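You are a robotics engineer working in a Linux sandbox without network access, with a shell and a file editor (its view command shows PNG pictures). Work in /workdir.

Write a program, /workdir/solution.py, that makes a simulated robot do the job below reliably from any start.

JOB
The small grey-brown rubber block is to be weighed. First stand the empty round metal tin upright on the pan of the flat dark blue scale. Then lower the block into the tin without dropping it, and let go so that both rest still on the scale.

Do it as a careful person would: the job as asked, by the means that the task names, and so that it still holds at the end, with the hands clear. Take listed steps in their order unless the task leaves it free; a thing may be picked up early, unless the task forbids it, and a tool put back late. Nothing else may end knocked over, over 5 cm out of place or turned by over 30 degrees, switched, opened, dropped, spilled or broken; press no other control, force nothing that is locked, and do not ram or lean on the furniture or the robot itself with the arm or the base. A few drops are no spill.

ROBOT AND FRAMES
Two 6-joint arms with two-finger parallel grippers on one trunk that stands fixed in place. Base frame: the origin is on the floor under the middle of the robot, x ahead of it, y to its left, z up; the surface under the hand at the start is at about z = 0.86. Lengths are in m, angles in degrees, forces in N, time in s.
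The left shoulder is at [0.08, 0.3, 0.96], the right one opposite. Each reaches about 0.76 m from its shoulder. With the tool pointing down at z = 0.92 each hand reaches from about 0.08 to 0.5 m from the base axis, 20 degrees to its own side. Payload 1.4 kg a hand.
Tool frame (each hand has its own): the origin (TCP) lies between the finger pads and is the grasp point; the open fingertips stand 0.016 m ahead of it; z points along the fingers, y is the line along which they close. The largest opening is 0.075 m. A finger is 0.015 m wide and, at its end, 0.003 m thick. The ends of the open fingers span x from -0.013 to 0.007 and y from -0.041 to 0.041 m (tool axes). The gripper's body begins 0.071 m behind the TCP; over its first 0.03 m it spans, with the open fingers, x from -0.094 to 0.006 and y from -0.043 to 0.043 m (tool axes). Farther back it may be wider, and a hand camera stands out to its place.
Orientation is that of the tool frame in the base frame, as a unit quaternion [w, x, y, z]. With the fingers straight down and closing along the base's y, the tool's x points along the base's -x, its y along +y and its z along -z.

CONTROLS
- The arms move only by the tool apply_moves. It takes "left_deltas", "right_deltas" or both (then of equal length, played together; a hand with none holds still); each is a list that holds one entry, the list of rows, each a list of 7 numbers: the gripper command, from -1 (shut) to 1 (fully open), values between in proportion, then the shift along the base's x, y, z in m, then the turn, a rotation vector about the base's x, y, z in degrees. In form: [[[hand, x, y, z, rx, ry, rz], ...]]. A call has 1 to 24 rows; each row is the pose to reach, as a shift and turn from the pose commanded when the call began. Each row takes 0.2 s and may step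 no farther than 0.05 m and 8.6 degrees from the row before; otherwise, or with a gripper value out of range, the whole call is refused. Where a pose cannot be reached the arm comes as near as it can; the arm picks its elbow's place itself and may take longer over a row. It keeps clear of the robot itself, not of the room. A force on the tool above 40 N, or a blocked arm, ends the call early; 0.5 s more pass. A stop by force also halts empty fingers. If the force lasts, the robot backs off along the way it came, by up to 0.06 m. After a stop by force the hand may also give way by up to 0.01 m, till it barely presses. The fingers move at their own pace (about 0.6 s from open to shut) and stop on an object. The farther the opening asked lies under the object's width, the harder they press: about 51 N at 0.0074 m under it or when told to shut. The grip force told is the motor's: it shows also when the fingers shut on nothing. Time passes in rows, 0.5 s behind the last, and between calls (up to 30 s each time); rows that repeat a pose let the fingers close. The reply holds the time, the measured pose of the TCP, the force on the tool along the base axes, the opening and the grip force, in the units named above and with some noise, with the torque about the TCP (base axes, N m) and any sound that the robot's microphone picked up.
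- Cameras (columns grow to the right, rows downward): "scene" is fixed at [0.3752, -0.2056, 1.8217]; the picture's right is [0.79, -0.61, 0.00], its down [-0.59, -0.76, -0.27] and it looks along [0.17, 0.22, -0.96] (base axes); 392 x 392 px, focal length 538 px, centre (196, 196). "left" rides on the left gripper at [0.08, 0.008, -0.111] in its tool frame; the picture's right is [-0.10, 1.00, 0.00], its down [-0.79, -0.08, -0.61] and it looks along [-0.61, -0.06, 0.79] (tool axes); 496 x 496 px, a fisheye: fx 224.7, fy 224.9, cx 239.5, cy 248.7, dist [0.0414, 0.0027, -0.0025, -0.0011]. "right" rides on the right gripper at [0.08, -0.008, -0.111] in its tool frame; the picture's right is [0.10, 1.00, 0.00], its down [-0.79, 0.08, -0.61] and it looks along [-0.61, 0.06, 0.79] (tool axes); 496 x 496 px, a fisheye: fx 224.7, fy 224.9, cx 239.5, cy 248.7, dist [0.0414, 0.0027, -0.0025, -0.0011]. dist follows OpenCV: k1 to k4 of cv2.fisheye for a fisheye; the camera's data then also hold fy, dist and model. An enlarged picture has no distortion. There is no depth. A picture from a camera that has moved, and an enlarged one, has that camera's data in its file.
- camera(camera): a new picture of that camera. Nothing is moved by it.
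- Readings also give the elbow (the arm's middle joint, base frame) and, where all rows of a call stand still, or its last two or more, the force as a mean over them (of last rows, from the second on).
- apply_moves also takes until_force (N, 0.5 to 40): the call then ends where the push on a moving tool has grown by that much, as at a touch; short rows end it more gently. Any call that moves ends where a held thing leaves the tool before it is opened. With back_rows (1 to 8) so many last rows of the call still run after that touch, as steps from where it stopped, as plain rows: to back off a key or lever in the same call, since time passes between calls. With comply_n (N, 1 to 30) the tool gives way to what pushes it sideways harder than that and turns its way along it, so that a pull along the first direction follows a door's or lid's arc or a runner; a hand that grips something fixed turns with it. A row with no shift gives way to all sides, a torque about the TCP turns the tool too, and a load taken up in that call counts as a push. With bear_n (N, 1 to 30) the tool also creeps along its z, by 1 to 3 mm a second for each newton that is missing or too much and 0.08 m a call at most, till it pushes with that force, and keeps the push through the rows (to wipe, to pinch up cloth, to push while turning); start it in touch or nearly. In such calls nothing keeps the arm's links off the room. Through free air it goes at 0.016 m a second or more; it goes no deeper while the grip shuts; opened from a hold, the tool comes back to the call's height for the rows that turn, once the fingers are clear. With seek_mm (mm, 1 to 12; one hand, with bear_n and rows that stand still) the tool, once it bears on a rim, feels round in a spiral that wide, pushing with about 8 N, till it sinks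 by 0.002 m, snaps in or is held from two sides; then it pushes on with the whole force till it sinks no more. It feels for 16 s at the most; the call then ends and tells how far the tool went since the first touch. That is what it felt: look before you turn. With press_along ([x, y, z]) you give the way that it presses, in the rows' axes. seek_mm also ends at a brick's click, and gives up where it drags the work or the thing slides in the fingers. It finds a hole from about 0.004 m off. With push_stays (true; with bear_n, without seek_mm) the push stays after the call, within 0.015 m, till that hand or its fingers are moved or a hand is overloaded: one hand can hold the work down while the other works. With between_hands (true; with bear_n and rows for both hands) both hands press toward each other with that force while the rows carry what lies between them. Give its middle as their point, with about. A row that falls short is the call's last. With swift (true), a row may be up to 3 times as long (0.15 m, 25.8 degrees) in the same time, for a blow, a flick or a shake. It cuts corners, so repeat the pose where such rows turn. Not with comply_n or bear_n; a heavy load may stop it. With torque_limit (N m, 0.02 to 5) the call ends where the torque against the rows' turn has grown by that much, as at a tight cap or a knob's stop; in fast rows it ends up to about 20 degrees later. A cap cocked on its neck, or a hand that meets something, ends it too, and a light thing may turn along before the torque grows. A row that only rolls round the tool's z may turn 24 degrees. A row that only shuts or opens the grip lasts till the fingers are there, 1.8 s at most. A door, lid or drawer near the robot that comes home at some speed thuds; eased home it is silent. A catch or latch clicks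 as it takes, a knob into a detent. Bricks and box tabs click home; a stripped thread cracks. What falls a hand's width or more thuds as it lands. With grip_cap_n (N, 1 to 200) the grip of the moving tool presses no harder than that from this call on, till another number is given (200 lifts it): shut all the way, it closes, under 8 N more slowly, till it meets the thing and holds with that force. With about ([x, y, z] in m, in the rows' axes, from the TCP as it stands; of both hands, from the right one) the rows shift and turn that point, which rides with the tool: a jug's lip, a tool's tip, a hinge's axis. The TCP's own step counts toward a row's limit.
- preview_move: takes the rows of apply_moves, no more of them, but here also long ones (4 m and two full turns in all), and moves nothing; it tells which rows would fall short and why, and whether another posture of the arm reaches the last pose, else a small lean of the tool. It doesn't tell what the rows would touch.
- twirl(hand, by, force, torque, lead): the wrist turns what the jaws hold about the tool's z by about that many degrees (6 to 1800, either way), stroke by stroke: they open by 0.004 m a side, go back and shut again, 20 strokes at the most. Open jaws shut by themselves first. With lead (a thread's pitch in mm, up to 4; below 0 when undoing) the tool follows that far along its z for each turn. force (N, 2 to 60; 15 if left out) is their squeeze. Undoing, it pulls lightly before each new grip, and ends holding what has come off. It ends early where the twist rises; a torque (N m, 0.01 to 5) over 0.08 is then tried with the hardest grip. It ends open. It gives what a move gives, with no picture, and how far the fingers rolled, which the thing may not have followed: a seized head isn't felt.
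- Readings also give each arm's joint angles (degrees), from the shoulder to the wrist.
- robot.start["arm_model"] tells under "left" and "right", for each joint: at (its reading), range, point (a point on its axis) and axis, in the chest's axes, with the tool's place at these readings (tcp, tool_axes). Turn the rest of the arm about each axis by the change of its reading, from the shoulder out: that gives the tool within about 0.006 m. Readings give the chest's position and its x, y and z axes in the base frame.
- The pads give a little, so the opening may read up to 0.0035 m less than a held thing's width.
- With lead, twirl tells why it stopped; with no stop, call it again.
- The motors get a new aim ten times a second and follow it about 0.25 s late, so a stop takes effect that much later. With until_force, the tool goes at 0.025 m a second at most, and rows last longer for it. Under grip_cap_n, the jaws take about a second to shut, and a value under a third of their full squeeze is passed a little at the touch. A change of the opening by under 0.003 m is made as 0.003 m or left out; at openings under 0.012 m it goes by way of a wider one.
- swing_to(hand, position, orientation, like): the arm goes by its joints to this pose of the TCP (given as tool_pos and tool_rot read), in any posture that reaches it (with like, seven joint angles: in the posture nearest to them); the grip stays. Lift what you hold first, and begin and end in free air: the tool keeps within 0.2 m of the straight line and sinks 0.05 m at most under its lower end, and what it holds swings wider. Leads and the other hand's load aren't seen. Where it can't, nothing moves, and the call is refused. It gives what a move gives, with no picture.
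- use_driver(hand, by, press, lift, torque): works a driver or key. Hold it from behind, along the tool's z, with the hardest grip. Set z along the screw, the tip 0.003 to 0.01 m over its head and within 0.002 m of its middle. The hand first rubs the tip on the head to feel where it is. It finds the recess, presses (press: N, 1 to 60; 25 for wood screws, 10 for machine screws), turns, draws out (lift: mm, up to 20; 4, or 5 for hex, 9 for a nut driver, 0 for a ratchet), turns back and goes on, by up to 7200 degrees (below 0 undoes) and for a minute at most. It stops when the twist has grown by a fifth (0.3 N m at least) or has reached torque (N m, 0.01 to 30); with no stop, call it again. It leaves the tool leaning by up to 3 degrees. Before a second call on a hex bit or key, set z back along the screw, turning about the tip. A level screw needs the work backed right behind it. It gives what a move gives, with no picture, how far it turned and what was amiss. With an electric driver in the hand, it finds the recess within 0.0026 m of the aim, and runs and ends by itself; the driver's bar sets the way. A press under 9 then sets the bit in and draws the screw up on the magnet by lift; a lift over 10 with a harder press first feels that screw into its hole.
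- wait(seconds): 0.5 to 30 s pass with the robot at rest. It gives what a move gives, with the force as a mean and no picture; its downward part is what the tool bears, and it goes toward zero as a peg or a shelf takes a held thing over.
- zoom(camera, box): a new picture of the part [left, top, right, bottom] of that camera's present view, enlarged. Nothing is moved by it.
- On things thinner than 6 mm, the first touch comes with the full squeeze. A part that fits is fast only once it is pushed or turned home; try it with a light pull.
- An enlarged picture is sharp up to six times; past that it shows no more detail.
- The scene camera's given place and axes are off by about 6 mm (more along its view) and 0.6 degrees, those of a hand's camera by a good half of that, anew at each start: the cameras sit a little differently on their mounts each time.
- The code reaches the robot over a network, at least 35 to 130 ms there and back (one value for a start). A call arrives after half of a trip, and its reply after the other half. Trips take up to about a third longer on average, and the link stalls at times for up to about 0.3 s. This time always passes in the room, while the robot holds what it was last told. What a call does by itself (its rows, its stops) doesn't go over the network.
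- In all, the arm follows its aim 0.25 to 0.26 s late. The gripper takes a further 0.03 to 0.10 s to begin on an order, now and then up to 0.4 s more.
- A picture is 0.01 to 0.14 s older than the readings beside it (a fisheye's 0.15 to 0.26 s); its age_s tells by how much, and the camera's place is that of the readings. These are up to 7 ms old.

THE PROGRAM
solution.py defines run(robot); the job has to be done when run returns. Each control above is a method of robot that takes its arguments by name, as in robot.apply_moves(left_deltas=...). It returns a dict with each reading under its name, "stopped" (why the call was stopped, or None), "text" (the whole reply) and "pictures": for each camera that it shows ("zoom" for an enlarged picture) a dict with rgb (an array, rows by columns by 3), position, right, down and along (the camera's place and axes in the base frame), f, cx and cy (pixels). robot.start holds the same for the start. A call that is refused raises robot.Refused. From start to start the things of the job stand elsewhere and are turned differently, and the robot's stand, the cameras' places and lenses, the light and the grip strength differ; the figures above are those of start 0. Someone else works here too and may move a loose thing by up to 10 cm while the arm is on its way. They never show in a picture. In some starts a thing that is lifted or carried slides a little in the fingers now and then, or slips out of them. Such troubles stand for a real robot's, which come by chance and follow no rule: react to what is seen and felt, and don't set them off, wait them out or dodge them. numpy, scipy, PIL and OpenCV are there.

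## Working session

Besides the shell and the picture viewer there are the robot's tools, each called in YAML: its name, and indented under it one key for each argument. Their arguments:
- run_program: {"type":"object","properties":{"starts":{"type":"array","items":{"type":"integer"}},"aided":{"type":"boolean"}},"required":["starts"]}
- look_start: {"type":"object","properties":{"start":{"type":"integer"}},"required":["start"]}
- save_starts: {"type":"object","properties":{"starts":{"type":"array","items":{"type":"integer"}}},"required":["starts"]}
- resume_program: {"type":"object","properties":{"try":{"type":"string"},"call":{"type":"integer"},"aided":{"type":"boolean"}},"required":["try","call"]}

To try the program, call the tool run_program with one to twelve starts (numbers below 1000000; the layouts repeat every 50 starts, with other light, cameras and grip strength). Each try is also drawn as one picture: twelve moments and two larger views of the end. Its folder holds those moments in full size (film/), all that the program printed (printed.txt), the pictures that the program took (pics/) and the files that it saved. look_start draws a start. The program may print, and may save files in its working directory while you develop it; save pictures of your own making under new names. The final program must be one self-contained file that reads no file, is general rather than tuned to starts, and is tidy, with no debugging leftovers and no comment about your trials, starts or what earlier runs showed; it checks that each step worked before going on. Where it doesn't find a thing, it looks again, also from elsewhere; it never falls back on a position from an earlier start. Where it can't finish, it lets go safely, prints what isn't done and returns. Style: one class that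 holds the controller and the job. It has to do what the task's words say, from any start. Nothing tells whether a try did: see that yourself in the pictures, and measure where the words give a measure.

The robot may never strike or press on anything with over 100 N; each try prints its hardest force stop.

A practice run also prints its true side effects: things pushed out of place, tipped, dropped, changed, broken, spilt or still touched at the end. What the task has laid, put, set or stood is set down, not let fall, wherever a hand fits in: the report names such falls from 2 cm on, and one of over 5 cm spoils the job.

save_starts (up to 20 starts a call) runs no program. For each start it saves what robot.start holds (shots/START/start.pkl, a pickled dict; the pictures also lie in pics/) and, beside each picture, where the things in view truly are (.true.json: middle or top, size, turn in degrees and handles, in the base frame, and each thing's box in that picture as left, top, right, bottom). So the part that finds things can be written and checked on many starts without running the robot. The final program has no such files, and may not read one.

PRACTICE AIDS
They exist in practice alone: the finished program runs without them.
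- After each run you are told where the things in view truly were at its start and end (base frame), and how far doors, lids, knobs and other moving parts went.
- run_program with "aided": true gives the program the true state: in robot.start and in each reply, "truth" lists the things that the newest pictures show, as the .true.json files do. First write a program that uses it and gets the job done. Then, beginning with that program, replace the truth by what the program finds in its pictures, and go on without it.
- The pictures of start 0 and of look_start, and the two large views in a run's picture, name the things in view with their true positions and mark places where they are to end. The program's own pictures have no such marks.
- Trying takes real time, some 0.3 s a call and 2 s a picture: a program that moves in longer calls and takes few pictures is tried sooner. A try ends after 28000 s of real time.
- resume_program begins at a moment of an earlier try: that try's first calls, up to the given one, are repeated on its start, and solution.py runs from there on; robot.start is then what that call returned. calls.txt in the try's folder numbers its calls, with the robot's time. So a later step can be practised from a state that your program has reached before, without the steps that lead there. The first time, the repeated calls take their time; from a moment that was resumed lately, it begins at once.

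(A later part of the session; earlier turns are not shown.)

View /workdir/ends024.png

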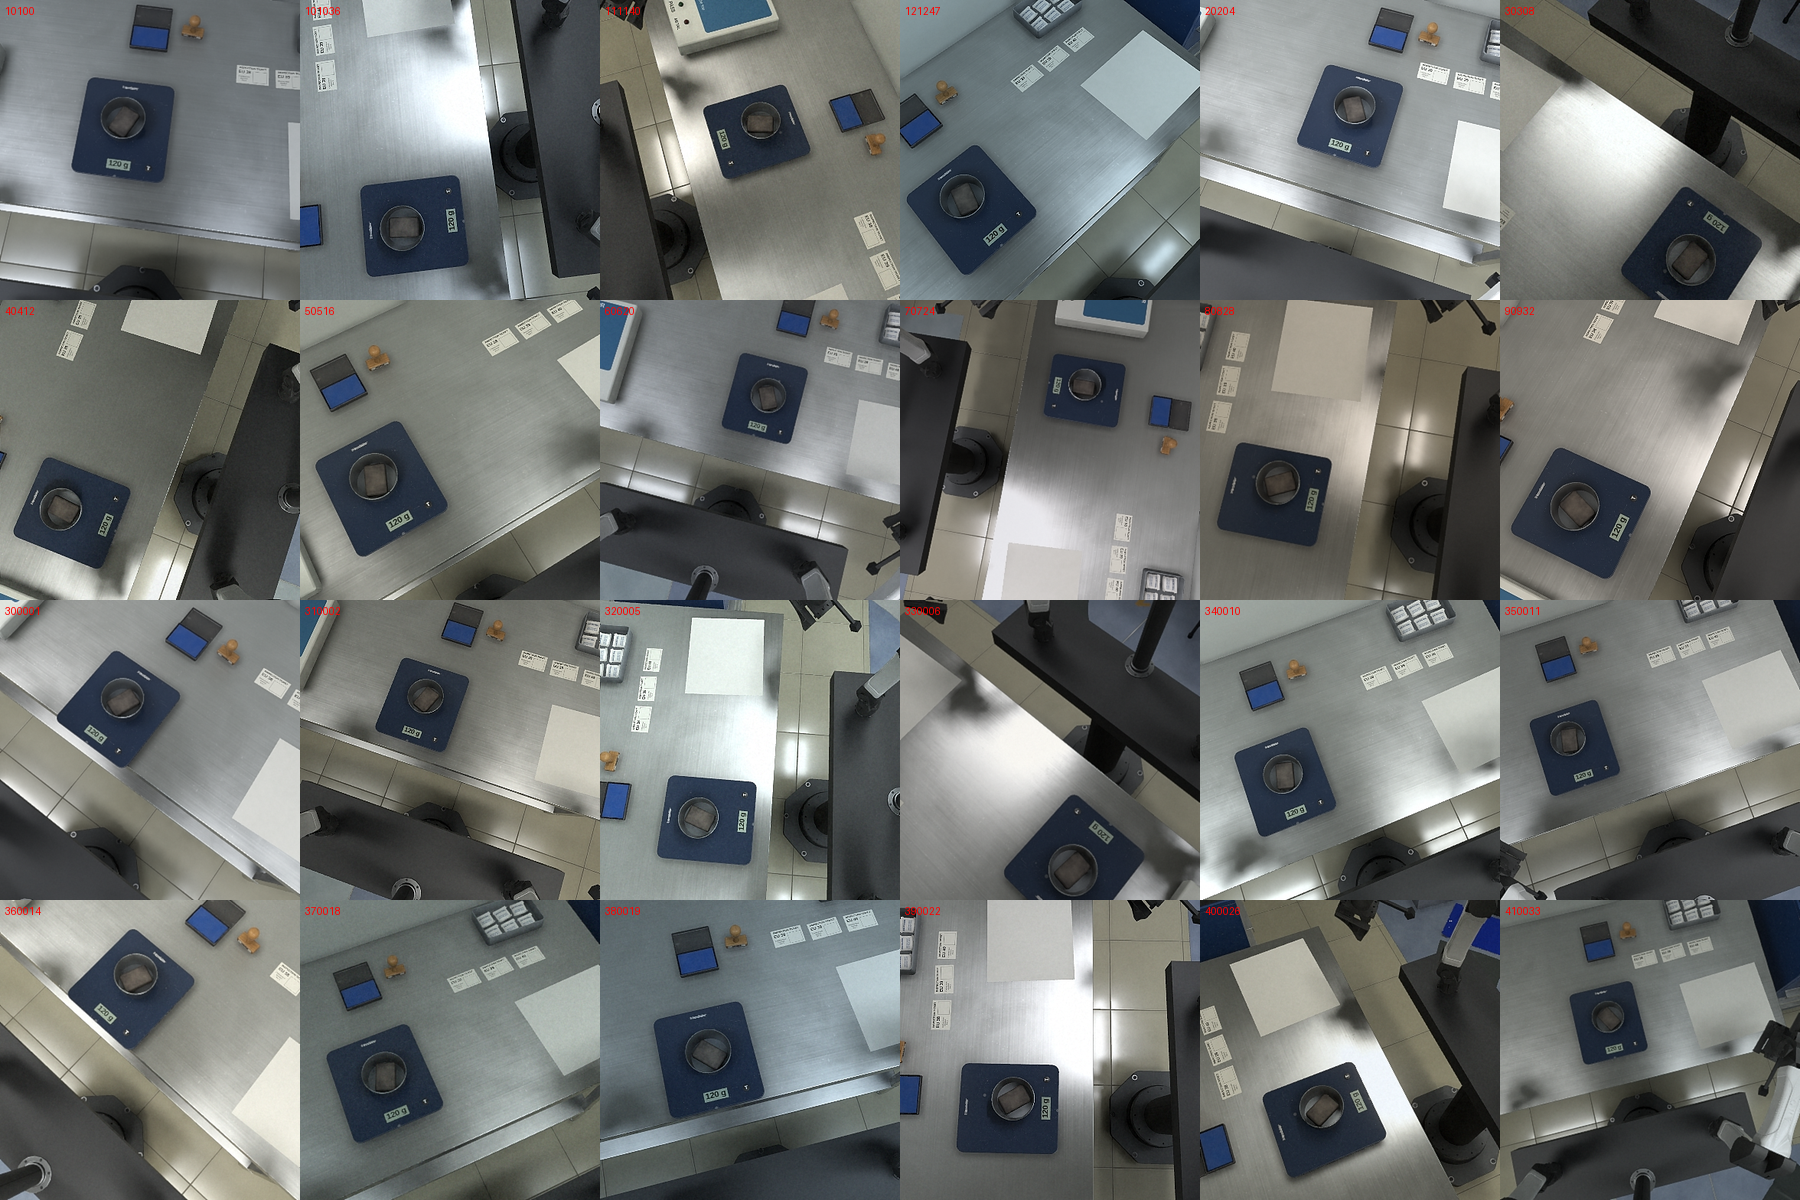

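View /workdir/setbacks024.png

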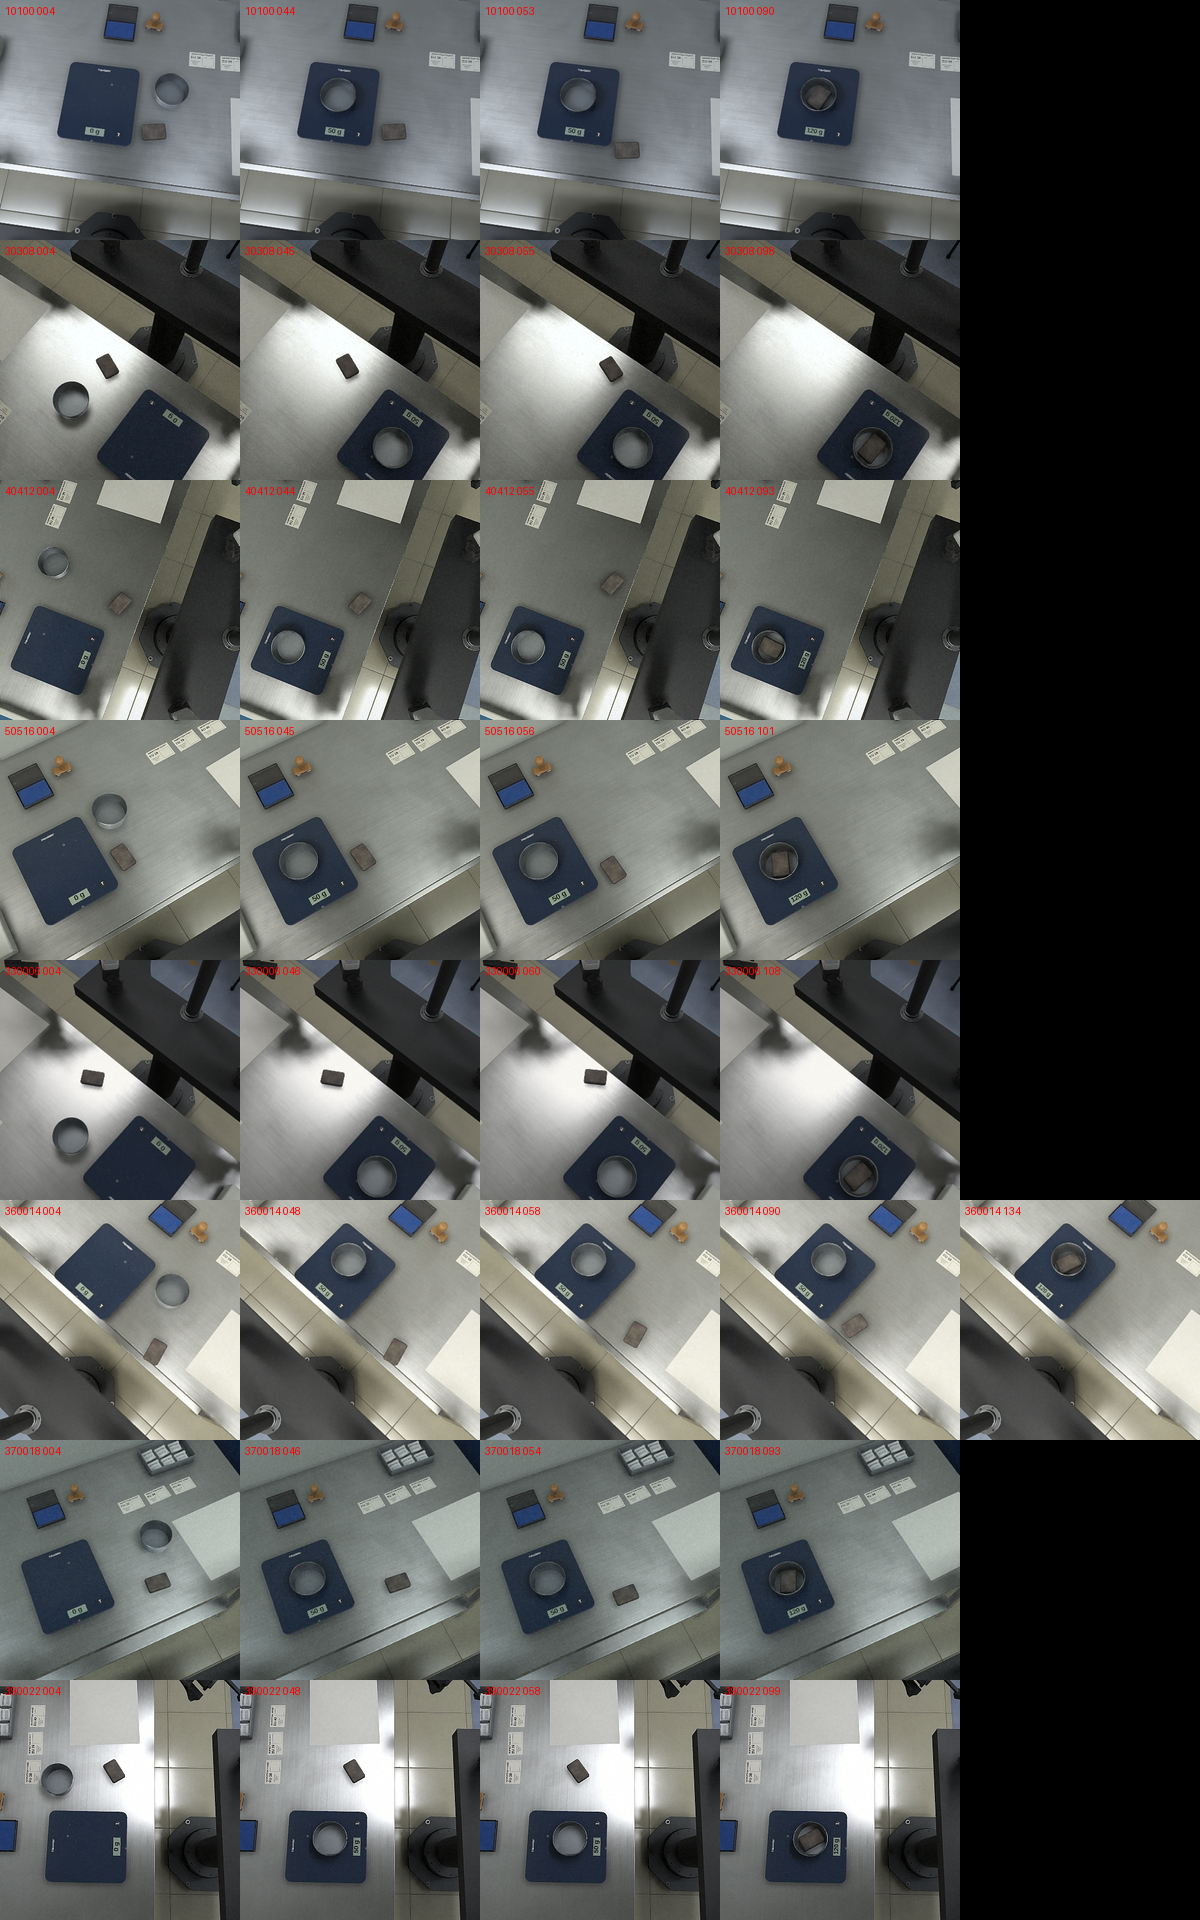

